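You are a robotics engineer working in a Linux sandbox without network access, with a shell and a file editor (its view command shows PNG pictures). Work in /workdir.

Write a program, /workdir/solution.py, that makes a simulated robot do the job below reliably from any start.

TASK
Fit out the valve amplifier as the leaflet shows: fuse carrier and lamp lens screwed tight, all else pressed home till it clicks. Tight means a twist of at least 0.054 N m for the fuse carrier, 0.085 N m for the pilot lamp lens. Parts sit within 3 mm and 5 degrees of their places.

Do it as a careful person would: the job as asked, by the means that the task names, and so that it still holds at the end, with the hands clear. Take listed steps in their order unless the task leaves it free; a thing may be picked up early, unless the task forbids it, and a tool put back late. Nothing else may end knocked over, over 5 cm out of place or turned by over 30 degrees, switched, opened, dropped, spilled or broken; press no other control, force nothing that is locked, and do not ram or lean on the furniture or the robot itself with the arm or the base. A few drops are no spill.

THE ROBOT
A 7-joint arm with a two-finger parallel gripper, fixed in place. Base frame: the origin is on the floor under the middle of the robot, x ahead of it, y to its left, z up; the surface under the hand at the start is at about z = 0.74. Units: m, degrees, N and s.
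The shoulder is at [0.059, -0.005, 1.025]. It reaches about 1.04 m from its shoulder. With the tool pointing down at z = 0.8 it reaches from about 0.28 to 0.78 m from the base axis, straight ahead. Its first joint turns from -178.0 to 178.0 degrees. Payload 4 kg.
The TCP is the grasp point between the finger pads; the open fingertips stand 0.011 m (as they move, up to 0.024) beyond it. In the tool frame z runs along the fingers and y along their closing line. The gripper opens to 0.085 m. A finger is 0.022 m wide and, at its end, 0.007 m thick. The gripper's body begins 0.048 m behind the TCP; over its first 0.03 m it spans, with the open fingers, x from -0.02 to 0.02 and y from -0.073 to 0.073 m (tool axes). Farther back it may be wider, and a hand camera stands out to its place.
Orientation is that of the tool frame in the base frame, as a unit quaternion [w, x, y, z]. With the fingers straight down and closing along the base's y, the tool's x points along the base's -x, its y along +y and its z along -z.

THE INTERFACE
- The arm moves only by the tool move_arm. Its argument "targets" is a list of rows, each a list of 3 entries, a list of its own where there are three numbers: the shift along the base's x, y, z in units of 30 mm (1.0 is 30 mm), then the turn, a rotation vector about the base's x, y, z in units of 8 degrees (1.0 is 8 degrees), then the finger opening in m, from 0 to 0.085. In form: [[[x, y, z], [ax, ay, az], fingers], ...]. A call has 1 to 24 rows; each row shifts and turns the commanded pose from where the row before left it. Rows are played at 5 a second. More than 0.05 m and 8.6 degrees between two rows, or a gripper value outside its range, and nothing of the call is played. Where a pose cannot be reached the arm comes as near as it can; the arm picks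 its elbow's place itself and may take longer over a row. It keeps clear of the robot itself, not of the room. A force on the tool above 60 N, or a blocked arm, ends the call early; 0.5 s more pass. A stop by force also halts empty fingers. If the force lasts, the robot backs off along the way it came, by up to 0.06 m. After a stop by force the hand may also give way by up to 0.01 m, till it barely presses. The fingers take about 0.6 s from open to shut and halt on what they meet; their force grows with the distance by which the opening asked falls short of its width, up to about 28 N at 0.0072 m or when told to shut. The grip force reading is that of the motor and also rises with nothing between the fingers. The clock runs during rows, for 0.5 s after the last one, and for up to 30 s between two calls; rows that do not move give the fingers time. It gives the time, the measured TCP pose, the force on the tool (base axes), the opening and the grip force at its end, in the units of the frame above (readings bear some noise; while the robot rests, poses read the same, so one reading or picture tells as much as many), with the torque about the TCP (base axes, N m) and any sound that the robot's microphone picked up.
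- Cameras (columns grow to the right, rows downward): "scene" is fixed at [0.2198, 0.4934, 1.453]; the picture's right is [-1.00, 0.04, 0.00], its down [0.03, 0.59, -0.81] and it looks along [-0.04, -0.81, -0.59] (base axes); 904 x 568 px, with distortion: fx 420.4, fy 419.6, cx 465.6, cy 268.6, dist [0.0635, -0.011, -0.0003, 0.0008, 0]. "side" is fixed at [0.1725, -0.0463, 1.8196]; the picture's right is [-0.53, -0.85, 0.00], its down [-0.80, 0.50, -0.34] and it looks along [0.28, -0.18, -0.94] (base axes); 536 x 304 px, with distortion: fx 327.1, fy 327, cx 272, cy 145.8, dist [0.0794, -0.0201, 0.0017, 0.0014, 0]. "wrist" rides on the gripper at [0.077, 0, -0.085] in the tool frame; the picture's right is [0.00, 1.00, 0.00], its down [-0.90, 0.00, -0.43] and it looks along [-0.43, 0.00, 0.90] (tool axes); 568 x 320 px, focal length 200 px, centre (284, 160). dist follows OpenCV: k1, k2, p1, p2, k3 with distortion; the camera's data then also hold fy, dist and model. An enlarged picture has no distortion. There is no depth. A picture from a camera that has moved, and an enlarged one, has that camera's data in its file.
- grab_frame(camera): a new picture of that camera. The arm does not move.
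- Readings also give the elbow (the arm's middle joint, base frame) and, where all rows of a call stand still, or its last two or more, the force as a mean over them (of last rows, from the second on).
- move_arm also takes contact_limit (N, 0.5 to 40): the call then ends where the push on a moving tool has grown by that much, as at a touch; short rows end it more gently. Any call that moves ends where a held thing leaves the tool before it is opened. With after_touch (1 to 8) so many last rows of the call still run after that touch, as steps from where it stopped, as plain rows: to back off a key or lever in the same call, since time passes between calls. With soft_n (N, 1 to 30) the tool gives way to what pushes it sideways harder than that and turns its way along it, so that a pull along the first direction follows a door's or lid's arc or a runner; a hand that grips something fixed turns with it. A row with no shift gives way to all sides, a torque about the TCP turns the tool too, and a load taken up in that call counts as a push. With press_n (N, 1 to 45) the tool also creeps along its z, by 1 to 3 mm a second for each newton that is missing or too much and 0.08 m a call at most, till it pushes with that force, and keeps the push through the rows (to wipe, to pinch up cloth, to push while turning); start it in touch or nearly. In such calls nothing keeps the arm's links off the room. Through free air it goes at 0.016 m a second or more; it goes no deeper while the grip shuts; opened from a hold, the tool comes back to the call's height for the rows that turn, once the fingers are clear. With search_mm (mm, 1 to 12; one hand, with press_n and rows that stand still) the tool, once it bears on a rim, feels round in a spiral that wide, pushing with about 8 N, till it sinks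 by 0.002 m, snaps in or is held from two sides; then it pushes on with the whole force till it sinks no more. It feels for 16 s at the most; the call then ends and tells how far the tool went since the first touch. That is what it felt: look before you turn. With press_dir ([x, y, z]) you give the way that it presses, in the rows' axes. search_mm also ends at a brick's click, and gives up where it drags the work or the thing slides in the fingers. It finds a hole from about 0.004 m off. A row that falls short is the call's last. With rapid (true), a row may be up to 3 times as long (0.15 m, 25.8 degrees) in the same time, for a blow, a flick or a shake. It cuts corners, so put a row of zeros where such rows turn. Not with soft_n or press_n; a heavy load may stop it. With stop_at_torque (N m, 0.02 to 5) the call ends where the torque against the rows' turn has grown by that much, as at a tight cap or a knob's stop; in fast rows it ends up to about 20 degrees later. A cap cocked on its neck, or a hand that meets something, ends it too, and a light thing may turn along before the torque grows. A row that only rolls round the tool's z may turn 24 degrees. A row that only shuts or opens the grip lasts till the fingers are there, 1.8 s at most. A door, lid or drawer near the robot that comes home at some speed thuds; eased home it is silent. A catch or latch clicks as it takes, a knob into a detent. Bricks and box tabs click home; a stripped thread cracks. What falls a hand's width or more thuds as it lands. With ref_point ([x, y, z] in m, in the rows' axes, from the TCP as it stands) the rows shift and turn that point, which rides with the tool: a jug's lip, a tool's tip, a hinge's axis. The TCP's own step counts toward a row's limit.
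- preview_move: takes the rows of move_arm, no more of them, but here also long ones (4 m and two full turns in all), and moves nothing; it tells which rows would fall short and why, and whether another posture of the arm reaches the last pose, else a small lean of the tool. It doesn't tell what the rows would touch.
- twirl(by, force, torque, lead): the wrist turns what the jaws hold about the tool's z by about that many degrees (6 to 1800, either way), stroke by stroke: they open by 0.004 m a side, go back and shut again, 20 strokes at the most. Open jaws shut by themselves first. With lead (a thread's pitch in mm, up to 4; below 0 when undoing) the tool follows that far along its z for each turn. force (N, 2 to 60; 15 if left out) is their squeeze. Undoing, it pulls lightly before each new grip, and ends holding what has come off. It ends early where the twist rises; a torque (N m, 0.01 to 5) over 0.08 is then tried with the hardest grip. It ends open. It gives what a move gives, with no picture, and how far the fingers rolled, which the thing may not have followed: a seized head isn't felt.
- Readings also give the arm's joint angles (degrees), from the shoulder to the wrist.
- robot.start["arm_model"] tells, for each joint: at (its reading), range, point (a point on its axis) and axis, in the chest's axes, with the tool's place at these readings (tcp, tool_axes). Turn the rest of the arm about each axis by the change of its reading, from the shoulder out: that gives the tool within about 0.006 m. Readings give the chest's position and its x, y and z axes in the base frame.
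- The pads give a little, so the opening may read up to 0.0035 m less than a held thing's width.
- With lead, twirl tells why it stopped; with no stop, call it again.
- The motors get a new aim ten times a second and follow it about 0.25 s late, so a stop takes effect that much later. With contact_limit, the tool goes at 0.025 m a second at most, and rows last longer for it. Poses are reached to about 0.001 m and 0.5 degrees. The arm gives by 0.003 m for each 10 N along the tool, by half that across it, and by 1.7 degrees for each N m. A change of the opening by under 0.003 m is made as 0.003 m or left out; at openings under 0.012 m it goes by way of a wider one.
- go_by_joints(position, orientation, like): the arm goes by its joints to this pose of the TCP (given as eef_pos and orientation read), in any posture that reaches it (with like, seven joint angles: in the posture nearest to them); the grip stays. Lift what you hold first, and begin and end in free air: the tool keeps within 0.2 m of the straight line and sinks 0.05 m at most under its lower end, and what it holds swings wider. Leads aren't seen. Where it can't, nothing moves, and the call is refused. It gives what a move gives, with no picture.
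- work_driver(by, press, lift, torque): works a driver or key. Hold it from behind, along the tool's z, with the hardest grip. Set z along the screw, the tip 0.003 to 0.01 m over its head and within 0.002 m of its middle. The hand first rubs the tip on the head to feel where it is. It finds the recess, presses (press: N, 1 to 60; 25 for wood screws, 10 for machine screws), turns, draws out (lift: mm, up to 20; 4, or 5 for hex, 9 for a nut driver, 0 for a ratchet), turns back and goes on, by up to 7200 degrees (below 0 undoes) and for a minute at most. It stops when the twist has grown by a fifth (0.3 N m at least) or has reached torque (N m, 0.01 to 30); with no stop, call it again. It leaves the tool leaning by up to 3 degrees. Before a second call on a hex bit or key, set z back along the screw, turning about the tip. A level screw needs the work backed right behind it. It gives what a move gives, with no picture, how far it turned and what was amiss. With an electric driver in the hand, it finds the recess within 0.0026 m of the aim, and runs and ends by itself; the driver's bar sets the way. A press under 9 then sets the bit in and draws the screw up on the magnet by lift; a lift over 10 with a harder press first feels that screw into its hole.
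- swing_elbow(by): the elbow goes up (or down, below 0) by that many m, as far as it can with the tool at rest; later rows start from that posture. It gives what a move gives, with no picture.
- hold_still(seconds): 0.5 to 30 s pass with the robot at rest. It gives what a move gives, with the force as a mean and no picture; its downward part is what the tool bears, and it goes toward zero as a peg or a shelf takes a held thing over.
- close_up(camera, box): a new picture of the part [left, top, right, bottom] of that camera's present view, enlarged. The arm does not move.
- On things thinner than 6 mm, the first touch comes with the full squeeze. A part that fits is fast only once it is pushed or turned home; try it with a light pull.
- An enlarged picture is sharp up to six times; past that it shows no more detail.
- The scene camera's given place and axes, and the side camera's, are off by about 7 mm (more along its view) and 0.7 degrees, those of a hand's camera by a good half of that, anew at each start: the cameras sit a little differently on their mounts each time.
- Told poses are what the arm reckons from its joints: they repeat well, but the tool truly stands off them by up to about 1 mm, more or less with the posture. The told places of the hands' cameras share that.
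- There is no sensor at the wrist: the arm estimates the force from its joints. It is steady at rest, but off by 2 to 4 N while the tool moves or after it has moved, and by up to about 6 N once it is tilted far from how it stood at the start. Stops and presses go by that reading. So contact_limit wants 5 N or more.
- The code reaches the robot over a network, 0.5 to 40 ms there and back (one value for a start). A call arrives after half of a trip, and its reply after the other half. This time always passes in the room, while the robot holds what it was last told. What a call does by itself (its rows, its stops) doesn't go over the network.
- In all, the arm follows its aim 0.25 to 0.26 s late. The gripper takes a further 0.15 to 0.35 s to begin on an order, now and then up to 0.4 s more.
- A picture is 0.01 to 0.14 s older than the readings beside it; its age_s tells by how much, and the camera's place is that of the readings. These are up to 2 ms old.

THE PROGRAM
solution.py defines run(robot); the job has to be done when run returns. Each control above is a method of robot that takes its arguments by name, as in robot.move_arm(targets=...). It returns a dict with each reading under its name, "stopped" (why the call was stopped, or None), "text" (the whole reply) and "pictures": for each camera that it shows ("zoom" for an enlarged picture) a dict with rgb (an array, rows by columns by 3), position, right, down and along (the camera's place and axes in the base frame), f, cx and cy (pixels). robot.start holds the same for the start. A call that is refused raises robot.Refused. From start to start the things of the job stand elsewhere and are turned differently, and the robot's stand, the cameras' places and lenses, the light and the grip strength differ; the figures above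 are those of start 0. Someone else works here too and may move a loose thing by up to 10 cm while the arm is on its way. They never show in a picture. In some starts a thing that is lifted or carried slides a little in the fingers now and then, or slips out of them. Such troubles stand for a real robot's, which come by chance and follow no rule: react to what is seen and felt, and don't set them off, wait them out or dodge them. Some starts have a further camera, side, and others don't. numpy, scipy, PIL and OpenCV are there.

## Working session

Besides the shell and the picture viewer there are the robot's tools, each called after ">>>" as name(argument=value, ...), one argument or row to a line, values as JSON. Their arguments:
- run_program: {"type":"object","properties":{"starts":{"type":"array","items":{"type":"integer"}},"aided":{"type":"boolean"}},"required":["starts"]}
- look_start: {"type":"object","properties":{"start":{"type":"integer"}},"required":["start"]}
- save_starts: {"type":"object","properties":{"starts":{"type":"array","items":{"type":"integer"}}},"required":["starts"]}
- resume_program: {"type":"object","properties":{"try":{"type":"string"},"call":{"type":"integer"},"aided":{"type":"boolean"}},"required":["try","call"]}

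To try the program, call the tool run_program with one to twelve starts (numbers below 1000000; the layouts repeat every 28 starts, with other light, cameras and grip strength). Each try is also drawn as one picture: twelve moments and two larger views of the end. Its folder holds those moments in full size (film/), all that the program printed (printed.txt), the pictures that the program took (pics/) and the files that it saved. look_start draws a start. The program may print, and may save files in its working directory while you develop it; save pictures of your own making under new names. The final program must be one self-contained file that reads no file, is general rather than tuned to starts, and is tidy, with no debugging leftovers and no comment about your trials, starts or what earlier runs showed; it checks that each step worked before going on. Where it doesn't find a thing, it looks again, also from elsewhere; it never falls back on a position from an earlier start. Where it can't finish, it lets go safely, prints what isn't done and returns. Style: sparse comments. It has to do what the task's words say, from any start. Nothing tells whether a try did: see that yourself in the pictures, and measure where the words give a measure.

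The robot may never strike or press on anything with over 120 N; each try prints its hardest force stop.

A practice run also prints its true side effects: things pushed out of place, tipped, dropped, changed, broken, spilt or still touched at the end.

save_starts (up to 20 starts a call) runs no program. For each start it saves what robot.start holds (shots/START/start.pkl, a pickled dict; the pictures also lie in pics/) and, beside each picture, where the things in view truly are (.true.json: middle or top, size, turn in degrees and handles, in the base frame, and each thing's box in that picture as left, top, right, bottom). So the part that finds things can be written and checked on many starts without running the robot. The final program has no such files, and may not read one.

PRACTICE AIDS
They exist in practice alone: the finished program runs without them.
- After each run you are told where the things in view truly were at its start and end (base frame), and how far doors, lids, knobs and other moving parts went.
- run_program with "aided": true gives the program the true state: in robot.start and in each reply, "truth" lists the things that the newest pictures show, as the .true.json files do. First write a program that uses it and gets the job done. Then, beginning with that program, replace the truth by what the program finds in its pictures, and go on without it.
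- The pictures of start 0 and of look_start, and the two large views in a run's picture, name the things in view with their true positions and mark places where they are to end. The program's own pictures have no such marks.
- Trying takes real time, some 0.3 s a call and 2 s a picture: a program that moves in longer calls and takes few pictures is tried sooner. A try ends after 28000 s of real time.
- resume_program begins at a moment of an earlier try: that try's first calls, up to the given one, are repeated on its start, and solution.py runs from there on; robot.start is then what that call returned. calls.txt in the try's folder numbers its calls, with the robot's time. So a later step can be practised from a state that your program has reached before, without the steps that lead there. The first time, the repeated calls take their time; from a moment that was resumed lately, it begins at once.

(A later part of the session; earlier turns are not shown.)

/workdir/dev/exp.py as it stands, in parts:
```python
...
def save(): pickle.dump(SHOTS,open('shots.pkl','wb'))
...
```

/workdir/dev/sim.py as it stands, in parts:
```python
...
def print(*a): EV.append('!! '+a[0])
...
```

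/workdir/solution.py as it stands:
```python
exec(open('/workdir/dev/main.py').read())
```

>>> run_program(
  starts=[0,1,2,10,12,13,4,8],
  aided=true,
)

```text
start 0: the program ran to its end; ended at 306 s after 134 calls; force stops 0; side effects: none; picture: runs/033_start0/film.png
truly, at the start (base frame, m): valve shield middle [0.677, 0.015, 0.754], turned 132.0 degrees; small valve middle [0.812, -0.027, 0.79], turned -135.0 degrees; valve shield middle [0.629, -0.002, 0.754], turned 106.0 degrees; small valve middle [0.765, -0.074, 0.79], turned -135.0 degrees; fluted knob middle [0.349, -0.325, 0.749], turned 139.0 degrees; valve shield middle [0.819, 0.045, 0.763], turned 70.0 degrees; black-based power valve middle [0.823, -0.266, 0.769], turned -118.0 degrees; black-based power valve middle [0.778, -0.226, 0.769], turned -56.0 degrees; small valve middle [0.718, -0.12, 0.79], turned -135.0 degrees; brown-based rectifier valve middle [0.815, -0.123, 0.804], turned -135.0 degrees; fuse carrier middle [0.273, -0.652, 0.756], turned -41.0 degrees; pilot bulb middle [0.299, -0.61, 0.788], turned -135.0 degrees; fluted knob middle [0.169, -0.487, 0.749], turned -92.0 degrees; pilot lamp lens middle [0.214, -0.525, 0.769], turned -135.0 degrees; fluted knob middle [0.147, -0.557, 0.749], turned 1.0 degrees; fluted knob middle [0.238, -0.409, 0.749], turned -51.0 degrees
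truly, at the end (base frame, m): valve shield middle [0.677, 0.015, 0.754], turned 132.0 degrees; small valve middle [0.812, -0.027, 0.79], turned -135.0 degrees; valve shield middle [0.629, -0.002, 0.754], turned 106.0 degrees; small valve middle [0.765, -0.074, 0.79], turned -135.0 degrees; fluted knob middle [0.349, -0.325, 0.749], turned 139.0 degrees; valve shield middle [0.819, 0.045, 0.763], turned 70.0 degrees; black-based power valve middle [0.823, -0.266, 0.769], turned -118.0 degrees; black-based power valve middle [0.778, -0.226, 0.769], turned -56.0 degrees; small valve middle [0.718, -0.12, 0.79], turned -135.0 degrees; brown-based rectifier valve middle [0.815, -0.123, 0.804], turned -135.0 degrees; fuse carrier middle [0.273, -0.652, 0.756], turned -41.0 degrees; pilot bulb middle [0.299, -0.61, 0.788], turned -135.0 degrees; fluted knob middle [0.169, -0.487, 0.749], turned -92.0 degrees; pilot lamp lens middle [0.214, -0.525, 0.769], turned -135.0 degrees; fluted knob middle [0.147, -0.557, 0.749], turned 1.0 degrees; fluted knob middle [0.238, -0.409, 0.749], turned -51.0 degrees
17 open; {'handle, left grommets: (test drop)': 1}

start 1: the program ran to its end; ended at 454 s after 196 calls; force stops 0; side effects: none; picture: runs/033_start1/film.png
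truly, at the start (base frame, m): valve shield middle [0.728, 0.081, 0.754], turned -147.0 degrees; small valve middle [0.812, -0.027, 0.79], turned -135.0 degrees; valve shield middle [0.764, 0.02, 0.784], turned -135.0 degrees; small valve middle [0.765, -0.074, 0.79], turned -135.0 degrees; fluted knob middle [0.16, -0.467, 0.749], turned -43.0 degrees; valve shield middle [0.55, 0.016, 0.754], turned 139.0 degrees; black-based power valve middle [0.954, -0.08, 0.755], turned 29.0 degrees; black-based power valve middle [0.676, -0.141, 0.77], turned 132.0 degrees; small valve middle [0.718, -0.12, 0.79], turned -135.0 degrees; brown-based rectifier valve middle [0.571, -0.069, 0.758], turned 153.0 degrees; fuse carrier middle [0.342, -0.653, 0.778], turned -135.0 degrees; pilot bulb middle [0.299, -0.61, 0.788], turned -135.0 degrees; fluted knob middle [0.239, -0.419, 0.749], turned -71.0 degrees; pilot lamp lens middle [0.344, -0.426, 0.769], turned 41.0 degrees; fluted knob middle [0.264, -0.394, 0.75], turned 14.0 degrees; fluted knob middle [0.33, -0.337, 0.749], turned -35.0 degrees
truly, at the end (base frame, m): valve shield middle [0.728, 0.081, 0.754], turned -147.0 degrees; small valve middle [0.812, -0.027, 0.79], turned -135.0 degrees; valve shield middle [0.764, 0.02, 0.784], turned -135.0 degrees; small valve middle [0.765, -0.074, 0.79], turned -135.0 degrees; fluted knob middle [0.16, -0.467, 0.749], turned -43.0 degrees; valve shield middle [0.55, 0.016, 0.754], turned 139.0 degrees; black-based power valve middle [0.954, -0.08, 0.755], turned 29.0 degrees; black-based power valve middle [0.674, -0.143, 0.769], turned -151.0 degrees; small valve middle [0.718, -0.12, 0.79], turned -135.0 degrees; brown-based rectifier valve middle [0.571, -0.069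, 0.758], turned 153.0 degrees; fuse carrier middle [0.342, -0.653, 0.778], turned -135.0 degrees; pilot bulb middle [0.299, -0.61, 0.788], turned -135.0 degrees; fluted knob middle [0.239, -0.419, 0.749], turned -71.0 degrees; pilot lamp lens middle [0.344, -0.426, 0.769], turned 41.0 degrees; fluted knob middle [0.264, -0.394, 0.75], turned 14.0 degrees; fluted knob middle [0.33, -0.337, 0.749], turned -35.0 degrees
   ~~~~~^^^^^^^^^^^^^^^^^^^^^^^^^^^^^^^^^^^^^^^^^^^^^^^^^^^
  File "<string>", line 11, in print
<run_path>.Abort: same

18 open; {'handle, left grommets: (test drop)': 1, "handle, right grommets: the handle is out of the hand's reach": 4}

start 2: the program ran to its end; ended at 305 s after 143 calls; force stops 0; side effects: none; picture: runs/033_start2/film.png
truly, at the start (base frame, m): valve shield middle [0.214, 0.6, 0.784], turned -45.0 degrees; small valve middle [0.168, 0.741, 0.79], turned -45.0 degrees; valve shield middle [0.146, 0.531, 0.754], turned -89.0 degrees; small valve middle [0.215, 0.694, 0.79], turned -45.0 degrees; fluted knob middle [0.493, 0.243, 0.749], turned 156.0 degrees; valve shield middle [0.046, 0.644, 0.754], turned 104.0 degrees; black-based power valve middle [0.218, 0.791, 0.797], turned -45.0 degrees; black-based power valve middle [0.351, 0.673, 0.77], turned -133.0 degrees; small valve middle [0.262, 0.648, 0.79], turned -45.0 degrees; brown-based rectifier valve middle [0.264, 0.744, 0.804], turned -45.0 degrees; fuse carrier middle [0.77, 0.146, 0.749], turned -136.0 degrees; pilot bulb middle [0.752, 0.229, 0.788], turned -45.0 degrees; fluted knob middle [0.7, 0.075, 0.749], turned 47.0 degrees; pilot lamp lens middle [0.593, 0.13, 0.755], turned 89.0 degrees; fluted knob middle [0.55, 0.191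, 0.749], turned -68.0 degrees; fluted knob middle [0.547, 0.272, 0.763], turned -109.0 degrees
truly, at the end (base frame, m): valve shield middle [0.214, 0.6, 0.784], turned -45.0 degrees; small valve middle [0.168, 0.741, 0.79], turned -45.0 degrees; valve shield middle [0.146, 0.531, 0.754], turned -89.0 degrees; small valve middle [0.215, 0.694, 0.79], turned -45.0 degrees; fluted knob middle [0.493, 0.243, 0.749], turned 156.0 degrees; valve shield middle [0.046, 0.644, 0.754], turned 104.0 degrees; black-based power valve middle [0.218, 0.791, 0.797], turned -45.0 degrees; black-based power valve middle [0.353, 0.671, 0.769], turned -56.0 degrees; small valve middle [0.262, 0.648, 0.79], turned -45.0 degrees; brown-based rectifier valve middle [0.264, 0.744, 0.804], turned -45.0 degrees; fuse carrier middle [0.77, 0.146, 0.749], turned -136.0 degrees; pilot bulb middle [0.751, 0.228, 0.788], turned -45.0 degrees; fluted knob middle [0.7, 0.075, 0.749], turned 47.0 degrees; pilot lamp lens middle [0.593, 0.13, 0.755], turned 89.0 degrees; fluted knob middle [0.55, 0.191, 0.749], turned -68.0 degrees; fluted knob middle [0.547, 0.272, 0.763], turned -109.0 degrees
17 open; {'handle, right grommets: (test drop)': 1}

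start 10: the program ran to its end; ended at 298 s after 137 calls; force stops 0; side effects: none; picture: runs/033_start10/film.png
truly, at the start (base frame, m): valve shield middle [0.636, -0.108, 0.784], turned -135.0 degrees; small valve middle [0.776, -0.062, 0.79], turned -135.0 degrees; valve shield middle [0.656, 0.05, 0.754], turned -155.0 degrees; small valve middle [0.73, -0.109, 0.79], turned -135.0 degrees; fluted knob middle [0.207, -0.421, 0.749], turned 48.0 degrees; valve shield middle [0.581, -0.075, 0.754], turned 6.0 degrees; black-based power valve middle [0.678, -0.226, 0.791], turned 147.0 degrees; black-based power valve middle [0.744, -0.262, 0.769], turned -73.0 degrees; small valve middle [0.683, -0.156, 0.79], turned -135.0 degrees; brown-based rectifier valve middle [0.779, -0.158, 0.804], turned -135.0 degrees; fuse carrier middle [0.306, -0.688, 0.778], turned -135.0 degrees; pilot bulb middle [0.264, -0.646, 0.788], turned -135.0 degrees; fluted knob middle [0.088, -0.525, 0.749], turned 33.0 degrees; pilot lamp lens middle [0.122, -0.598, 0.755], turned -87.0 degrees; fluted knob middle [0.239, -0.45, 0.749], turned -159.0 degrees; fluted knob middle [0.164, -0.505, 0.749], turned 111.0 degrees
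truly, at the end (base frame, m): valve shield middle [0.636, -0.108, 0.784], turned -135.0 degrees; small valve middle [0.776, -0.062, 0.79], turned -135.0 degrees; valve shield middle [0.656, 0.05, 0.754], turned -155.0 degrees; small valve middle [0.73, -0.109, 0.79], turned -135.0 degrees; fluted knob middle [0.207, -0.421, 0.749], turned 48.0 degrees; valve shield middle [0.581, -0.075, 0.754], turned 6.0 degrees; black-based power valve middle [0.678, -0.226, 0.791], turned 146.0 degrees; black-based power valve middle [0.744, -0.262, 0.769], turned -73.0 degrees; small valve middle [0.683, -0.156, 0.79], turned -135.0 degrees; brown-based rectifier valve middle [0.779, -0.158, 0.804], turned -135.0 degrees; fuse carrier middle [0.305, -0.688, 0.778], turned -117.0 degrees; pilot bulb middle [0.264, -0.646, 0.788], turned -135.0 degrees; fluted knob middle [0.088, -0.525, 0.749], turned 33.0 degrees; pilot lamp lens middle [0.122, -0.598, 0.755], turned -87.0 degrees; fluted knob middle [0.239, -0.45, 0.749], turned -159.0 degrees; fluted knob middle [0.164, -0.505, 0.749], turned 111.0 degrees
17 open; {'handle, right grommets: (test drop)': 1}

start 12: the program ran to its end; ended at 458 s after 195 calls; force stops 0; side effects: none; picture: runs/033_start12/film.png
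truly, at the start (base frame, m): valve shield middle [0.6, -0.144, 0.784], turned -135.0 degrees; small valve middle [0.741, -0.098, 0.79], turned -135.0 degrees; valve shield middle [0.584, -0.013, 0.754], turned -31.0 degrees; small valve middle [0.694, -0.144, 0.79], turned -135.0 degrees; fluted knob middle [0.303, -0.518, 0.763], turned -4.0 degrees; valve shield middle [0.518, -0.121, 0.754], turned 171.0 degrees; black-based power valve middle [0.791, -0.147, 0.797], turned -135.0 degrees; black-based power valve middle [0.76, -0.353, 0.77], turned 140.0 degrees; small valve middle [0.648, -0.191, 0.79], turned -135.0 degrees; brown-based rectifier valve middle [0.928, -0.112, 0.758], turned -3.0 degrees; fuse carrier middle [0.207, -0.76, 0.749], turned -74.0 degrees; pilot bulb middle [0.228, -0.681, 0.788], turned -135.0 degrees; fluted knob middle [0.052, -0.571, 0.749], turned -92.0 degrees; pilot lamp lens middle [0.113, -0.559, 0.752], turned 35.0 degrees; fluted knob middle [0.142, -0.496, 0.749], turned -68.0 degrees; fluted knob middle [0.217, -0.381, 0.749], turned -108.0 degrees
truly, at the end (base frame, m): valve shield middle [0.6, -0.144, 0.784], turned -135.0 degrees; small valve middle [0.741, -0.098, 0.79], turned -135.0 degrees; valve shield middle [0.584, -0.013, 0.754], turned -31.0 degrees; small valve middle [0.694, -0.144, 0.79], turned -135.0 degrees; fluted knob middle [0.303, -0.518, 0.763], turned -4.0 degrees; valve shield middle [0.518, -0.121, 0.754], turned 171.0 degrees; black-based power valve middle [0.791, -0.147, 0.797], turned -135.0 degrees; black-based power valve middle [0.758, -0.355, 0.769], turned -143.0 degrees; small valve middle [0.648, -0.191, 0.79], turned -135.0 degrees; brown-based rectifier valve middle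 [0.928, -0.112, 0.758], turned -3.0 degrees; fuse carrier middle [0.207, -0.76, 0.749], turned -74.0 degrees; pilot bulb middle [0.228, -0.681, 0.788], turned -135.0 degrees; fluted knob middle [0.052, -0.571, 0.749], turned -92.0 degrees; pilot lamp lens middle [0.113, -0.559, 0.752], turned 35.0 degrees; fluted knob middle [0.142, -0.496, 0.749], turned -68.0 degrees; fluted knob middle [0.217, -0.381, 0.749], turned -108.0 degrees
   ~~~~~^^^^^^^^^^^^^^^^^^^^^^^^^^^^^^^^^^^^^^^^^^^^^^^^^^^
  File "<string>", line 11, in print
<run_path>.Abort: same

18 open; {'handle, left grommets: (test drop)': 1, "handle, right grommets: the handle is out of the hand's reach": 4}

start 13: the program ran to its end; ended at 1460 s after 573 calls; force stops 0; side effects: none; picture: runs/033_start13/film.png
truly, at the start (base frame, m): valve shield middle [0.123, 0.619, 0.754], turned 150.0 degrees; small valve middle [0.168, 0.741, 0.79], turned -45.0 degrees; valve shield middle [0.07, 0.606, 0.754], turned -139.0 degrees; small valve middle [0.215, 0.694, 0.79], turned -45.0 degrees; fluted knob middle [0.517, 0.163, 0.749], turned -74.0 degrees; valve shield middle [0.052, 0.693, 0.754], turned -110.0 degrees; black-based power valve middle [0.369, 0.711, 0.769], turned 169.0 degrees; black-based power valve middle [0.409, 0.755, 0.769], turned -169.0 degrees; small valve middle [0.262, 0.648, 0.79], turned -45.0 degrees; brown-based rectifier valve middle [0.216, 0.518, 0.762], turned 166.0 degrees; fuse carrier middle [0.816, 0.202, 0.749], turned -4.0 degrees; pilot bulb middle [0.752, 0.229, 0.788], turned -45.0 degrees; fluted knob middle [0.488, 0.202, 0.749], turned -114.0 degrees; pilot lamp lens middle [0.53, 0.22, 0.755], turned -35.0 degrees; fluted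 knob middle [0.593, 0.119, 0.749], turned -78.0 degrees; fluted knob middle [0.63, 0.059, 0.749], turned -104.0 degrees
truly, at the end (base frame, m): valve shield middle [0.123, 0.619, 0.754], turned 150.0 degrees; small valve middle [0.168, 0.741, 0.79], turned -45.0 degrees; valve shield middle [0.07, 0.606, 0.754], turned -139.0 degrees; small valve middle [0.215, 0.694, 0.79], turned -45.0 degrees; fluted knob middle [0.517, 0.163, 0.749], turned -74.0 degrees; valve shield middle [0.052, 0.693, 0.754], turned -110.0 degrees; black-based power valve middle [0.369, 0.711, 0.769], turned 169.0 degrees; black-based power valve middle [0.409, 0.755, 0.769], turned -169.0 degrees; small valve middle [0.262, 0.648, 0.79], turned -45.0 degrees; brown-based rectifier valve middle [0.216, 0.517, 0.761], turned 168.0 degrees; fuse carrier middle [0.816, 0.202, 0.749], turned -4.0 degrees; pilot bulb middle [0.752, 0.228, 0.788], turned -45.0 degrees; fluted knob middle [0.488, 0.202, 0.749], turned -114.0 degrees; pilot lamp lens middle [0.53, 0.22, 0.755], turned -35.0 degrees; fluted knob middle [0.593, 0.119, 0.749], turned -78.0 degrees; fluted knob middle [0.63, 0.059, 0.749], turned -104.0 degrees
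   ~~~~~^^^^^^^^^^^^^^^^^^^^^^^^^^^^^^^^^^^^^^^^^^^^^^^^^^^
  File "<string>", line 11, in print
<run_path>.Abort: same

19 open; {'handle, left grommets: (test drop)': 1, 'handle, left grommets: it does not stand in its seat': 4, 'handle, left grommets: something is in the way of the handle': 1, '(press_on)': 1, 'handle, left grommets: it does not click home': 1}

start 4: the program ran to its end; ended at 303 s after 135 calls; force stops 0; side effects: none; picture: runs/033_start4/film.png
truly, at the start (base frame, m): valve shield middle [0.621, 0.023, 0.754], turned 120.0 degrees; small valve middle [0.812, -0.027, 0.79], turned -135.0 degrees; valve shield middle [0.67, 0.061, 0.754], turned 113.0 degrees; small valve middle [0.765, -0.074, 0.79], turned -135.0 degrees; fluted knob middle [0.206, -0.467, 0.749], turned -15.0 degrees; valve shield middle [0.642, -0.009, 0.754], turned 107.0 degrees; black-based power valve middle [1.002, -0.078, 0.755], turned 158.0 degrees; black-based power valve middle [0.677, -0.154, 0.77], turned 140.0 degrees; small valve middle [0.718, -0.12, 0.79], turned -135.0 degrees; brown-based rectifier valve middle [0.815, -0.123, 0.804], turned -135.0 degrees; fuse carrier middle [0.336, -0.743, 0.749], turned -110.0 degrees; pilot bulb middle [0.299, -0.61, 0.788], turned -135.0 degrees; fluted knob middle [0.276, -0.393, 0.749], turned -42.0 degrees; pilot lamp lens middle [0.197, -0.6, 0.755], turned -1.0 degrees; fluted knob middle [0.15, -0.549, 0.749], turned 152.0 degrees; fluted knob middle [0.346, -0.416, 0.763], turned 70.0 degrees
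truly, at the end (base frame, m): valve shield middle [0.621, 0.023, 0.754], turned 120.0 degrees; small valve middle [0.812, -0.027, 0.79], turned -135.0 degrees; valve shield middle [0.67, 0.061, 0.754], turned 113.0 degrees; small valve middle [0.765, -0.074, 0.79], turned -135.0 degrees; fluted knob middle [0.206, -0.467, 0.749], turned -15.0 degrees; valve shield middle [0.642, -0.009, 0.754], turned 107.0 degrees; black-based power valve middle [1.002, -0.078, 0.755], turned 158.0 degrees; black-based power valve middle [0.676, -0.156, 0.769], turned -144.0 degrees; small valve middle [0.718, -0.12, 0.79], turned -135.0 degrees; brown-based rectifier valve middle [0.815, -0.123, 0.804], turned -135.0 degrees; fuse carrier middle [0.336, -0.743, 0.749], turned -110.0 degrees; pilot bulb middle [0.299, -0.61, 0.788], turned -135.0 degrees; fluted knob middle [0.276, -0.393, 0.749], turned -42.0 degrees; pilot lamp lens middle [0.197, -0.6, 0.755], turned -1.0 degrees; fluted knob middle [0.15, -0.549, 0.749], turned 152.0 degrees; fluted knob middle [0.346, -0.416, 0.763], turned 70.0 degrees
17 open; {'handle, left grommets: (test drop)': 1}

start 8: the program ran to its end; ended at 650 s after 270 calls; force stops 0; side effects: none; picture: runs/033_start8/film.png
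truly, at the start (base frame, m): valve shield middle [0.713, 0.059, 0.754], turned -53.0 degrees; small valve middle [0.812, -0.027, 0.79], turned -135.0 degrees; valve shield middle [0.645, -0.011, 0.754], turned 12.0 degrees; small valve middle [0.765, -0.074, 0.79], turned -135.0 degrees; fluted knob middle [0.277, -0.382, 0.749], turned -64.0 degrees; valve shield middle [0.612, -0.023, 0.754], turned 179.0 degrees; black-based power valve middle [0.861, -0.076, 0.797], turned -135.0 degrees; black-based power valve middle [0.768, -0.17, 0.797], turned -135.0 degrees; small valve middle [0.718, -0.12, 0.79], turned -135.0 degrees; brown-based rectifier valve middle [0.815, -0.123, 0.804], turned -135.0 degrees; fuse carrier middle [0.32, -0.73, 0.749], turned -56.0 degrees; pilot bulb middle [0.299, -0.61, 0.788], turned -135.0 degrees; fluted knob middle [0.234, -0.457, 0.755], turned 142.0 degrees; pilot lamp lens middle [0.193, -0.603, 0.755], turned -74.0 degrees; fluted knob middle [0.343, -0.438, 0.763], turned 147.0 degrees; fluted knob middle [0.122, -0.487, 0.749], turned 23.0 degrees
truly, at the end (base frame, m): valve shield middle [0.713, 0.059, 0.754], turned -53.0 degrees; small valve middle [0.812, -0.027, 0.79], turned -135.0 degrees; valve shield middle [0.645, -0.011, 0.754], turned 12.0 degrees; small valve middle [0.765, -0.074, 0.79], turned -135.0 degrees; fluted knob middle [0.264, -0.369, 0.749], turned -68.0 degrees; valve shield middle [0.612, -0.023, 0.754], turned 179.0 degrees; black-based power valve middle [0.861, -0.076, 0.797], turned -135.0 degrees; black-based power valve middle [0.768, -0.17, 0.797], turned -135.0 degrees; small valve middle [0.718, -0.12, 0.79], turned -135.0 degrees; brown-based rectifier valve middle [0.815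, -0.123, 0.804], turned -135.0 degrees; fuse carrier middle [0.32, -0.73, 0.749], turned -56.0 degrees; pilot bulb middle [0.299, -0.61, 0.788], turned -135.0 degrees; fluted knob middle [0.234, -0.457, 0.755], turned 142.0 degrees; pilot lamp lens middle [0.193, -0.603, 0.755], turned -74.0 degrees; fluted knob middle [0.28, -0.381, 0.752], turned -142.0 degrees; fluted knob middle [0.122, -0.487, 0.749], turned 23.0 degrees
17 open; {'handle, left grommets: (test drop)': 1, '(shove)': 4, "handle, right grommets: the handle is out of the hand's reach": 2, 'handle, right grommets: a handle is not where it was': 1}
```

```bash
cd /workdir && cp tmp/solution_030.py solution.py && for s in 1 12 13 8; do echo "=== $s"; grep -v '^    c' runs/033_start$s/log.txt | grep -v '^       \(shield\|small\|.*knob\|.*valve\|.*lens\|.*bulb\|fuse\)' | cut -c1-170 | head -45; done | head -150
```

```text
=== 1
  chassis [0. 0. 0.] 0.0
== seat 17 handle left grommets call 1 sim 6 real 2
  chassis [-0. -0.  0.] -0.001
  examine #1 handle      [249.2  20.4 791.8] az   36 tilt   0.0 sc 0.21 no truth moved [-0.8  0.4 -0.2] 0
  take tilt   0 cam- w 12 open 28 h 55 lean   0 cost 0.0 at [249.2  20.4 836.8]
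  confirm #2 region 0.42 off [ 0.3 -1.5 -0.6] edge 0.17 off [ 0.8 -2.   0. ] no truth
  hover [-166.    -0.   874.4] lean 0 az 90
  held #3 | before no truth |
  DROPPED 25 1 6
PRINT handle, left grommets: (test drop)
  survey
  survey #4 found 19/19
       handle      [310.  20. 792.] az    0 tilt   0.0 sc 0.44
       handle      [-142.5   -0.6  810.9] az   45 tilt  90.7 sc 0.27
       rectifier   [-190.3 -205.3  758.5] az -160 tilt  85.4 sc 0.43
  chassis [ 0.18 -0.18  0.  ] -0.011
  examine #5 handle      [309.4  20.5 792.2] az    8 tilt   0.0 sc 0.27 no truth moved [-0.6  0.5  0.2] 0
  take tilt   0 cam- w 12 open 28 h 55 lean   0 cost 0.0 at [309.4  20.5 837.2]
  confirm #6 region 0.37 off [ 0.1 -1.4 -1.2] edge 0.17 off [ 0.1 -0.6  0. ] no truth
  hover [-165.8   -0.3  874.9] lean 0 az 90
  held #7 | before no truth |
  done #8 no truth
== seat 18 handle right grommets call 110 sim 239 real 308
  chassis [-0.4  -0.64  0.  ] 0.046
  examine #9 handle      [-138.2   -7.   807.4] az   44 tilt  88.6 sc 0.19 no truth moved [ 4.2 -6.4 -3.5] 2
  hindrance None
PRINT handle, right grommets: the handle is out of the hand's reach
  chassis [-0.17 -0.02  0.  ] -0.023
  examine #10 handle      [-137.1   -7.8  809.2] az   44 tilt  89.4 sc 0.17 no truth moved [ 1.1 -0.8  1.8] 1
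  hindrance None
PRINT handle, right grommets: the handle is out of the hand's reach
  chassis [-0.26  0.16  0.  ] -0.015
  examine #11 handle      [-137.2   -8.   809.6] az   44 tilt  90.4 sc 0.22 no truth moved [-0.1 -0.3  0.4] 1
  hindrance None
PRINT handle, right grommets: the handle is out of the hand's reach
  survey
  survey #12 found 18/18
       handle      [-137.3   -6.8  810.2] az   44 tilt  91.0 sc 0.25
       rectifier   [-190.  -206.8  758.6] az -158 tilt  85.1 sc 0.38
  chassis [-0.1  -0.15  0.  ] 0.006
  examine #13 handle      [-137.3   -7.8  809.2] az   44 tilt  89.5 sc 0.17 no truth moved [ 0. -1. -1.] 1
  hindrance None
PRINT handle, right grommets: the handle is out of the hand's reach
Traceback (most recent call last):
  File "/workdir/src/l_main.py", line 107, in attend
=== 12
  chassis [0. 0. 0.] 0.0
== seat 17 handle left grommets call 1 sim 6 real 2
  chassis [0. 0. 0.] 0.002
  examine #1 handle      [251.   19.9 793.8] az  -12 tilt   0.0 sc 0.22 no truth moved [ 1.  -0.1  1.8] 0
  take tilt   0 cam+ w 12 open 28 h 55 lean   0 cost 0.0 at [251.   19.9 838.8]
  confirm #2 region 0.45 off [-1.2 -0.8 -3.4] edge 0.20 off [-1.  -0.8  0. ] no truth
  hover [-166.     0.7  875.1] lean 0 az 90
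  held #3 | before no truth |
  DROPPED -50 1 6
PRINT handle, left grommets: (test drop)
  survey
  survey #4 found 19/19
       handle      [310.  20. 792.] az    0 tilt   0.0 sc 0.48
       handle      [-177.9  -97.4  764.6] az -138 tilt 100.1 sc 0.36
       rectifier   [-510.8   77.4  758.4] az   64 tilt  85.3 sc 0.45
  chassis [-0.06 -0.13  0.  ] 0.005
  examine #5 handle      [309.9  20.3 792.1] az  148 tilt   0.0 sc 0.20 no truth moved [-0.1  0.3  0.1] 0
  take tilt   0 cam- w 12 open 28 h 55 lean   0 cost 0.0 at [309.9  20.3 837.1]
  confirm #6 region 0.38 off [-0.7  0.7 -4.1] edge 0.18 off [ 0.1 -1.1  0. ] no truth
  hover [-166.     0.7  874.9] lean 0 az 90
  held #7 | before no truth |
  done #8 no truth
== seat 18 handle right grommets call 109 sim 226 real 211
  chassis [-0.21 -0.07  0.  ] 0.008
  examine #9 handle      [-176.8  -96.7  767.3] az -138 tilt 103.3 sc 0.25 no truth moved [1.1 0.7 2.6] 3
  hindrance None
PRINT handle, right grommets: the handle is out of the hand's reach
  chassis [ 0.08 -0.23  0.  ] 0.0
  examine #10 handle      [-177.6  -97.6  766. ] az -138 tilt 101.9 sc 0.23 no truth moved [-0.8 -0.8 -1.2] 1
  hindrance None
PRINT handle, right grommets: the handle is out of the hand's reach
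  chassis [ 0.05 -0.07  0.  ] 0.022
  examine #11 handle      [-177.9  -97.5  766.1] az -138 tilt 102.3 sc 0.25 no truth moved [-0.3  0.1  0. ] 0
  hindrance None
PRINT handle, right grommets: the handle is out of the hand's reach
  survey
  survey #12 found 18/18
       handle      [-177.8  -97.1  764.9] az -138 tilt 100.9 sc 0.34
       rectifier   [-511.6   77.   758.5] az   67 tilt  87.1 sc 0.51
  chassis [-0.08  0.01  0.  ] 0.003
  examine #13 handle      [-177.4  -97.   767.1] az -138 tilt 102.1 sc 0.23 no truth moved [0.4 0.1 2.2] 1
  hindrance None
PRINT handle, right grommets: the handle is out of the hand's reach
Traceback (most recent call last):
  File "/workdir/src/l_main.py", line 107, in attend
=== 13
  chassis [0. 0. 0.] 0.0
== seat 17 handle left grommets call 1 sim 7 real 3
  chassis [ 0. -0.  0.] -0.0
  examine #1 handle      [249.7  20.4 792.4] az   71 tilt   0.0 sc 0.30 no truth moved [-0.3  0.4  0.4] 0
  take tilt  20 cam+ w 12 open 28 h 55 lean  20 cost 0.7 at [249.7  14.8 836.5]
  confirm #2 region 0.52 off [-1.3  0.6  0.8] edge 0.13 off [ 0.3 -3.8  0. ] no truth
  hover [-165.9   -5.3  874.1] lean 20 az 90
  held #3 | before no truth |
  DROPPED -25 1 6
PRINT handle, left grommets: (test drop)
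  survey
  survey #4 found 18/19
       handle      [310.  20. 792.] az    0 tilt   0.0 sc 0.45
       rectifier   [-196.3 -186.8  760.9] az  104 tilt  81.6 sc 0.49
  survey
  survey #5 found 18/19
       handle      [310.  20. 792.] az    0 tilt   0.0 sc 0.43
       rectifier   [-197.4 -188.8  761.1] az  109 tilt  82.2 sc 0.44
  chassis [0.  0.2 0. ] -0.008
  examine #6 handle      [310.   20.3 792.5] az   11 tilt   0.0 sc 0.34 no truth moved [-0.   0.3  0.5] 0
  take tilt  20 cam+ w 12 open 28 h 55 lean  20 cost 0.7 at [310.   14.7 836.5]
  confirm #7 region 0.48 off [-0.3 -0.6 -0.3] edge 0.16 off [-0.2 -3.2  0. ] no truth
  hover [-166.    -4.6  874.3] lean 20 az 90
  held #8 | before no truth |
  examine #9 handle      [-157.6    1.6  836.6] az  169 tilt  32.1 sc 0.24 no truth moved [14.9 -1.3  5.2] 37
PRINT handle, left grommets: it does not stand in its seat
  chassis [0.08 0.03 0.  ] 0.022
  examine #10 handle      [-157.5    1.6  836.1] az  169 tilt  31.7 sc 0.24 no truth moved [ 0.1 -0.  -0.4] 0
  take tilt  25 cam+ w 12 open 28 h 55 lean  26 cost 0.9 at [-177.7   -0.2  875.2]
  confirm #11 region 0.40 off [-6.  -4.2 -6.2] edge 0.23 off [0.3 0.3 0. ] no truth
PRINT handle, left grommets: something is in the way of the handle
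  survey
  survey #12 found 19/19
       handle      [-164.9    0.9  833.5] az  167 tilt  16.2 sc 0.31
       handle      [-184.4   -4.2  824.5] az -175 tilt  25.9 sc 0.33
       rectifier   [-198.3 -187.7  761.4] az  108 tilt  81.3 sc 0.48
  chassis [-0.02  0.17  0.  ] 0.02
  examine #13 handle      [-157.6    1.5  836.1] az  169 tilt  31.6 sc 0.29 no truth moved [7.3 0.6 2.6] 15
  take tilt  62 cam+ w 12 open 28 h 61 lean  34 cost 2.5 at [-164.4   -4.6  877.7]
  confirm #14 region 0.70 off [-2.   0.9 -2.5] edge 0.29 off [-0.3 -0.1  0. ] no truth
  hover [-148.9   -7.5  868.4] lean 62 az 72
  held #15 | before no truth |
  examine #16 handle      [-152.8    0.3  835.3] az  177 tilt  34.3 sc 0.28 no truth moved [-0.2  0.1  0.2] 0
  examine #17 handle      [-152.8    0.3  835.3] az  177 tilt  34.3 sc 0.28 no truth moved [21.9 -0.8  7.5] 37
PRINT handle, left grommets: it does not stand in its seat
=== 8
  chassis [0. 0. 0.] 0.0
== seat 17 handle left grommets call 1 sim 6 real 3
  chassis [ 0. -0.  0.] -0.0
  examine #1 handle      [249.8  20.  792. ] az   25 tilt   0.0 sc 0.31 no truth moved [-0.2 -0.   0. ] 0
  take tilt   0 cam- w 12 open 28 h 55 lean   0 cost 0.0 at [249.8  20.  837. ]
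  confirm #2 region 0.50 off [-0.3 -0.5 -0.7] edge 0.26 off [-0.3 -0.3  0. ] no truth
  DROPPED -20 1 10
PRINT handle, left grommets: (test drop)
  survey
  survey #3 found 19/19
       handle      [310.  20. 792.] az    0 tilt   0.0 sc 0.42
```

```bash
cd /workdir && cat src/i_grasp.py
```

```text
# ---------------------------------------------------------------- choosing a grasp

PAD_HALF, PAD_LENGTH = 0.011, 0.035
SIDE_GAP = 3 * MM


@dataclass(eq=False)
class Grasp:
    """A pose of the tool in a part's frame."""
    p: np.ndarray
    r: np.ndarray
    width: float
    cost: float = 0.0

    @property
    def tilt(self):
        return angle_between(self.r[:, 2], -UP)


def gap_to(part, p, r, opening):
    balls = hand_balls(round(opening, 4))
    return (distance_to([part], p[..., None, :] + balls[:, :3] @ r.T) - balls[:, 3]).min(-1)


def pinches(kind, low, high, tilts, backs, least=7):
    """Grasps of a turned part, between two heights, with the fingers coming from its x side."""
    heights = np.arange(low, high, 0.5) * MM
    width = round(2 * kind.radius_at(heights).max(), 4)
    tip = tip_reach(width)
    for tilt, side, back in itertools.product(tilts, (1, -1), backs):
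        along = -slant(0, tilt)
        r = np.c_[np.cross(side * EY, along), side * EY, along]
        depths = np.array([-3.4, 0, 3.5, 8] if tilt > 10 else [0]) * MM
        if 20 < tilt < 90:  # with the pads' corner just off the ground that the part lies on
            skimming = (np.array([1.7, 2.5]) * MM - kind.radius - PAD_HALF * along[2]) / along[0]
            depths = np.r_[depths, skimming[skimming < 3.5 * MM]]
        for depth in depths if back <= high - low + 8 else ():
            p = (high - back) * MM * UP + (depth - tip) * along
            x, _, z = ((heights[:, None] * UP - p) @ r).T
            bite = np.min([PAD_HALF - np.abs(x), tip - z, z - tip + PAD_LENGTH], 0) / MM
            contact = 0.5 * (bite > 0).sum()
            if contact >= least and bite.max() >= 2.5:
                yield Grasp(p, r, width, max(22 - contact, 0) / 12 + max(6 - bite.max(), 0) / 3)


def sound(kind, grasps):
    """Those of the grasps in which only the pads touch the part, the best first."""
    part = Part(kind, np.zeros(3), np.eye(3))
    return sorted((replace(grasp, cost=grasp.cost + grasp.tilt / 30) for grasp in grasps
                   if gap_to(part, grasp.p, grasp.r, grasp.width + 1.5 * MM) > 0), key=lambda grasp: grasp.cost)


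@functools.lru_cache(maxsize=None)
def grasps_of(kind):
    if kind is HANDLE:
        bar = Part.about(BAR, BAR_HEIGHT * UP, EY)
        rolls = [Part(BAR, bar.foot, np.c_[up, np.cross(EY, up), EY]) for up in slant(0, np.arange(-90, 91, 15))]
        grasps = [Grasp(roll.foot + roll.frame @ g.p, roll.frame @ g.r, g.width, g.cost)
                  for roll in rolls for g in pinches(BAR, 0, 70, (90, 70, 50), (35,))]
    else:
        tilts, backs = (0, 4, 15, 30, 45, 60, 75, 90, 110, 130, 145), (2, 5, 8, 11, 15, 18, 21, 29)
        grasps = [grasp for low, high in kind.grips for grasp in pinches(kind, low, high, tilts, backs)]
    return sound(kind, grasps)


@functools.lru_cache(maxsize=None)
def makeshift_grasps_of(kind):
    """Grasps that are good only to move a small part: by a rim, a thin end or the pads' edge, or from end to end."""
    grasps = []
    for low, high, _ in np.array(kind.drums) / MM if kind.length < 0.05 else ():
        grasps += pinches(kind, low, high, (45, 60, 75, 90, 105, 120, 135), np.arange(-7, high - low + 8, 4), 3)
    grasps = sound(kind, grasps)
    if kind.length < 0.062:
        grasps += [Grasp(kind.length / 2 * UP + aside * MM * EY + (tip_reach(kind.length) - 0.005) * EX,
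                         np.c_[-side * EY, side * UP, -EX], round(kind.length, 4), 5 + abs(aside) / 7)
                   for aside in (0, 3.5, -3.5, 7, -7) for side in (1, -1)]
    return grasps


def tool_poses(grasps, part):
    """For each grasp, the tool's poses all round the part."""
    if part.kind is HANDLE:
        frames = part.frame @ turn(UP, np.array([0, 180]))
    else:
        x = unit(np.cross(np.cross(part.axis, UP if abs(part.axis[2]) < 0.98 else EX), part.axis))
        frames = np.c_[x, np.cross(part.axis, x), part.axis] @ turn(UP, np.arange(0, 360, 15))
    p, r = np.array([grasp.p for grasp in grasps]), np.array([grasp.r for grasp in grasps])
    return part.foot + np.einsum("sij,gj->gsi", frames, p), frames @ r[:, None]


def way_up(part):
    """The first move of a part that is taken up: out of its hole, if it stands in one."""
    holes = [hole for hole, _ in holes_for(part.kind)] if part.axis[2] > 0.9 else []
    if any(np.linalg.norm(part.foot[:2] - hole[:2]) < 0.006 for hole in holes):
        tops = [seat.clear for seat in SEATS
                if seat.home.kind is part.kind and np.linalg.norm(part.foot[:2] - seat.home.foot[:2]) < 0.006]
        return part.axis * (max(tops, default=part.foot[2] + part.kind.peg) + 0.006 - part.foot[2])
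    return 0.008 * UP


def way_down(seat):
    return (seat.clear + 0.010 - seat.home.foot[2]) * UP


@dataclass
class Pick:
    grasp: Grasp
    p: np.ndarray
    r: np.ndarray
    start: np.ndarray
    opening: float
    settled: Part  # the part as it lies once the fingers have shut
    cost: float


@dataclass
class Shove:
    p: np.ndarray
    r: np.ndarray
    way: np.ndarray
    slack: float  # till the fingertips touch
    length: float


class Planner:
    """Weighs grasps by the room that the hand and the arm have where a part lies and where it is to go."""

    def __init__(self, mover):
        self.mover, self.arm, self.world = mover, mover.arm, mover.world
        self.failed = []

    def strain(self, grasps, part, lift, without=None, spare=2 * SIDE_GAP, least=LEAST_GAP):
        """The tool's poses round the part and their cost, infinite where the hand cannot be."""
        p, r = tool_poses(grasps, part)
        shape = p.shape[:2]
        p, r = p.reshape(-1, 3), r.reshape(-1, 3, 3)
        widths = np.repeat([grasp.width for grasp in grasps], shape[1])
        cost = np.full(len(p), np.inf)
        for width in set(widths):
            some = np.flatnonzero((widths == width) & (r[:, 2, 2] < 0.1))
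            if not len(some):
                continue
            q, room = self.arm.kin.inverse(p[some], r[some])
            room = np.minimum(room, self.arm.kin.room_beside(p[some] + lift, r[some], q))
            balls = np.unique(np.vstack([hand_balls(round(min(width + extra, FULL_OPEN), 4))
                                         for extra in np.linspace(0, spare, 2 + int(spare / 0.02))]), axis=0)
            balls[:, 3] += 0.03 * np.maximum(-balls[:, 2], 0)
            gap = np.where(room > 3 * (least - LEAST_GAP) / MM, 0.01, -1)
            for group in (balls[:, 3] > 0.016, balls[:, 3] < 0.002, (balls[:, 3] >= 0.002) & (balls[:, 3] <= 0.016)):
                free = gap > least
                gap[free] = np.minimum(gap[free], self.world.clearance(
                    p[some[free]], r[some[free]], balls[group], reach=balls[group, 3].max() + 0.01, without=without))
            awkward = np.maximum(8 - room, 0) / 8 + np.maximum(20 - np.abs(q[:, 5]), 0) / 10 + np.abs(q[:, 6]) / 900
            cost[some] = np.where(gap > least, awkward + np.maximum(5 - gap / MM, 0) / 3, np.inf)
        return p.reshape(*shape, 3), r.reshape(*shape, 3, 3), cost.reshape(shape)

    def way_out(self, p, r, opening, part, least=LEAST_GAP):
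        """The point, clear of the part, from which the open hand slides straight to this pose."""
        rising, q = unit(UP - r[:, 1] * r[2, 1]), self.arm.kin.inverse(p, r)[0]
        for way in (-r[:, 2], unit(rising - r[:, 2]), rising):
            line = p + np.arange(0, 0.1, 0.005)[:, None] * way
            gaps = gap_to(part, line, r, opening)
            line = line[:5 + np.argmax(np.r_[gaps[4:-1] > 0.012, True])]
            rs, balls = np.broadcast_to(r, (len(line), 3, 3)), body_balls(opening)
            if (gaps.min() > 0 and self.world.clearance(line, rs, balls, without=part).min() > least
                    and self.arm.kin.room_beside(line, rs, q).min() > -4
                    and self.mover.stations(line[-1], r, q, balls)):
                return line[-1]
        return None

    def pick(self, part, grasps, weigh, settled=None, spare=2 * SIDE_GAP):
        """The best pick of the part; weigh gives what the grasps cost afterwards."""
        settled, options = settled or part, []
        for i in range(0, len(grasps), 30):
            chunk = grasps[i:i + 30]
            if len(options) >= 20 and chunk[0].cost > options[4][0]:
                break
            after = weigh(chunk)
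            chunk, after = [grasp for grasp, a in zip(chunk, after) if a < np.inf], after[after < np.inf]
            if chunk:
                p, r, cost = self.strain(chunk, settled, way_up(settled), part, spare)
                for other in self.failed:
                    cost += 3 * ((np.linalg.norm(p - other.p, axis=-1) < 0.015)
                                 & (np.linalg.norm(r - other.r, axis=(-1, -2)) < 0.6))
                options += [(cost[g, s] + after[g] + chunk[g].cost, chunk[g], p[g, s], r[g, s])
                            for g, s in np.argwhere(cost < np.inf)]
                options.sort(key=lambda option: option[0])
        for cost, grasp, p, r in options[:40]:
            loaded = body_balls(grasp.width, settled.seen_from(p, r))
            if not self.mover.stations(p + way_up(settled), r, self.arm.kin.inverse(p, r)[0], loaded, part):
                continue
            for extra in (0.010, 0.005, 0):
                opening = min(grasp.width + spare + extra, FULL_OPEN)
                if not extra or self.world.clearance(p, r, body_balls(opening), without=part) > extra / 3:
                    start = self.way_out(p, r, opening, part)
                    if start is not None:
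                        return Pick(grasp, p, r, start, opening, settled, cost)
        return None

    def pick_for(self, part, seat):
        """A pick that also serves to put the part on its seat."""
        return self.pick(part, [grasp for grasp in grasps_of(part.kind) if grasp.tilt < 91],
                         lambda grasps: self.strain(grasps, seat.home, way_down(seat), part)[2].min(1))

    def pick_to_move(self, part, forced=False):
        """Any pick; a forced one turns or shifts a lying part as the fingers shut."""
        def weigh(grasps):
            return np.array([abs(grasp.tilt - 75) / 60 - grasp.tilt / 30 + 3 for grasp in grasps])

        aside = unit(np.cross(part.axis, UP) + 1e-9)
        sides = grasps_of(part.kind)
        ways = [(sides, 0, 0, 6), (sides, 3, 0, 6), (makeshift_grasps_of(part.kind), 0, 0, 6)]
        if forced:
            ways = [(sides, 0, 20, 22), (sides, 7, 0, 14), (sides, 0, 42, 45)]  # shift, turn and spare opening
        for grasps, shift, spin, spare in ways:
            for sign in (1, -1) if shift or spin else (0,):
                settled = part.moved(sign * shift * MM * aside, np.radians(sign * spin) * UP)
                found = self.pick(part, grasps, weigh, settled, spare * MM)
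                if found:
                    return found
        return None

    def lanes(self, part, way, lengths):
        """Poses of the shut hand behind the part, its gap to it, and the cost of pushing it so far."""
        skin, balls, aside = part.skin(), body_balls(0), np.cross(UP, way)
        grid = np.meshgrid(range(0, 360, 90), (0, 12, -12, 25, -25, 42, -42), range(-30, 46, 15), range(-8, 9, 4))
        spin, roll, pitch, off = (g.ravel() for g in grid)
        r = turn(way, roll) @ turn(aside, pitch) @ hand_axes(bearing(way) + spin)
        rear = part.middle if abs(part.axis @ way) < 0.9 else part.at(part.kind.length * (part.axis @ way < 0))
        rear = rear - way * (((rear - skin) @ way).max() + 0.018)
        height = skin[:, 2].min() + 0.004 - (r[:, 2] @ balls[:, :3].T - balls[:, 3]).min(1)
        p = rear + r[..., 2] * ((height - rear[2]) / r[:, 2, 2])[:, None] + off[:, None] * MM * aside
        slack = (distance_to([part], p[:, None] + balls[:, :3] @ np.swapaxes(r, 1, 2)) - balls[:, 3]).min(1)
        crooked = np.hypot(roll, pitch) / 40 + np.abs(off) / 5
        p, r, slack, crooked = (x[(slack > 0.003) & (slack < 0.012)] for x in (p, r, slack, crooked))
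        q, cost, costs = self.arm.kin.inverse(p, r)[0], crooked.copy(), []
        for length in lengths:
            free = cost < np.inf
            at = p[free] + (length + slack[free, None] * (length > 0)) * way
            gap = self.world.clearance(at, r[free], balls, reach=0.06, without=part)
            fits = (gap > 2 * MM) & (self.arm.kin.room_beside(at, r[free], q[free]) > 0)
            cost[free] = np.where(fits, np.maximum(cost[free], crooked[free] + 2 - gap.clip(0, 0.004) / 0.002), np.inf)
            costs.append(cost.copy())
        return p, r, slack, np.array(costs)

    def shove(self, part, forced=False):
        """The shortest push with the shut fingertips that slides the part to where it can be picked.

        A forced one may roll it, or only bring it further into the open.
        """
        ways, lengths, skin = heading(np.arange(0, 360, 45)), np.arange(0, 0.161, 0.01), part.skin()
        if abs(part.axis[2]) < 0.9:
            ways = [way for way in (*ways[::2], *heading(bearing(part.axis) + np.arange(0, 360, 90)))
                    if abs(way @ part.axis) > 0.9 or forced]
        elif part.kind.peg:  # it stands in a hole, or would topple
            return None
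        grasps, options = grasps_of(part.kind) + makeshift_grasps_of(part.kind) * forced, []
        for way in ways:
            rubs = self.world.distance(skin + lengths[:, None, None] * way, without=part).min(1)
            ground = self.world.distance(np.r_[part.middle[:2], skin[:, 2].min()] + lengths[:, None] * way, loose=False)
            count = np.argmin(np.r_[(rubs > min(rubs[0], 0) - 0.003) & (ground < ground[0] + 0.003), False])
            p, r, slack, costs = self.lanes(part, way, lengths[:count])
            inward = way @ unit((self.arm.kin.shoulder - part.middle) * [1, 1, 0])
            for k in range(2, np.isfinite(costs).any(1).sum()):
                picks = self.strain(grasps, part.moved(lengths[k - 1] * way), 0.008 * UP, part)[2]
                freed = (picks < 2).sum() >= 3
                if freed or forced and inward > -0.3:
                    worth = lengths[k] / 0.03 if freed else 12 - 3 * inward - min(lengths[k], 0.05) / 0.02
                    options += [(cost + worth, Shove(p[i], r[i], way, slack[i], lengths[k]))
                                for i, cost in enumerate(costs[k]) if cost < np.inf]
                if freed:
                    break
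        for _, shove in sorted(options, key=lambda option: option[0])[:20]:
            ends = shove.p, shove.p + shove.length * shove.way
            if not any(np.allclose(shove.r, other.r) for other in self.failed) and all(
                    self.mover.stations(p, shove.r, self.arm.kin.inverse(p, shove.r)[0], body_balls(0), without)
                    for p, without in zip(ends, (None, part))):
                return shove
        return None

    def way_to_move(self, part):
        return self.pick_to_move(part) or self.shove(part) or self.pick_to_move(part, forced=True)

    def hindrance(self, part):
        """A neighbour that keeps the hand from the part and can itself be moved."""
        loose = self.world.loose
        near = [other for other in sorted(loose, key=lambda other: distance_to([other], part.middle))
                if other is not part and distance_to([other], part.middle) < 0.2][:5]
        for group in [[other] for other in near] + [near[:count] for count in range(2, len(near) + 1)]:
            self.world.loose = [other for other in loose if other not in group]
            helps = self.way_to_move(part)
            self.world.loose = loose
            for other in group[::-1] if helps else ():
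                if self.way_to_move(other):
                    return other
        return None

    def places(self, grasp, target, lift, without=None):
        """Poses of the tool that hold the part at the target, the best first."""
        p, r, cost = (x[0] for x in self.strain([grasp], target, lift, without, least=0))
        cost = cost + np.abs(self.arm.kin.inverse(p, r)[0] - self.arm.q).max(-1) / 300 + 12 * np.abs(r[:, 2, 1])
        return [(cost[i], p[i], r[i]) for i in np.argsort(cost) if cost[i] < np.inf]

    def open_spots(self):
        """A few places on the table, well away from the other parts and in easy reach."""
        spots = np.array([[x, y, TABLE] for x in np.arange(-0.30, 0.41, 0.05) for y in (-0.23, -0.26, -0.29)])
        crowding = np.maximum(0.1 - distance_to(self.world.loose, spots), 0) / 0.01
        stretch = np.abs(np.linalg.norm((spots - self.arm.kin.shoulder)[:, :2], axis=1) - 0.5) / 0.08
        return spread_out(spots, np.tile(UP, (len(spots), 1)), -crowding - stretch - (spots[:, 1] < -0.28), 0.12, 3)[0]

    def lay_downs(self, grasp):
        """Tool poses that put the load down in the open, first those from which it goes straight to its seat."""
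        kind = self.arm.load.kind
        seat = next(seat for seat in SEATS if seat.home.kind is kind and seat.home not in self.world.fitted)
        onward = [g for g in grasps_of(kind) if g.tilt < 91]
        onward = [g for g, cost in zip(onward, self.strain(onward, seat.home, way_down(seat))[2].min(1)) if cost < 2]
        spots, options = self.open_spots(), []
        for tilts in ((90,) if kind.peg else (0, 90), (72, 108), (55, 125)):
            for spot, tilt, yaw in itertools.product(spots, tilts, range(0, 360, 30)):
                if yaw and not tilt:
                    continue
                frame = turn(UP, yaw) @ turn(EY, tilt)
                target = Part(kind, spot - frame[:, 2] * kind.length / 2, frame)
                target = target.moved((TABLE - target.skin()[:, 2].min()) * UP)
                rolling_off = abs(target.axis[0]) * (1 if tilt == 90 else 20)
                for cost, p, r in self.places(grasp, target.moved(MM * UP), 0.02 * UP)[:1]:
                    fitting = [g for g in onward if (g.tilt > 25) == (tilt > 0)][:40]
                    then = min(self.strain(fitting, target, 0.01 * UP)[2].min(1) + [g.cost for g in fitting]
                               if fitting else [20])
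                    options.append((cost + rolling_off + min(then, 20), p, r))
            if options:
                break
        return [(p, r) for _, p, r in sorted(options, key=lambda option: option[0])]
```

```bash
cd /workdir && python3 - <<'EOF'
from PIL import Image
import glob
fs=['runs/033_start1/009_examine.jpg','runs/033_start12/009_examine.jpg','runs/033_start13/009_examine.jpg']
ims=[Image.open(f) for f in fs]
W=1500
ims=[i.resize((W,int(i.height*W/i.width))) for i in ims]
o=Image.new('RGB',(W,sum(i.height for i in ims)))
y=0
for i in ims: o.paste(i,(0,y)); y+=i.height
o.save('tmp/a.png'); print(o.size)
EOF
```

```text
(1500, 843)
```

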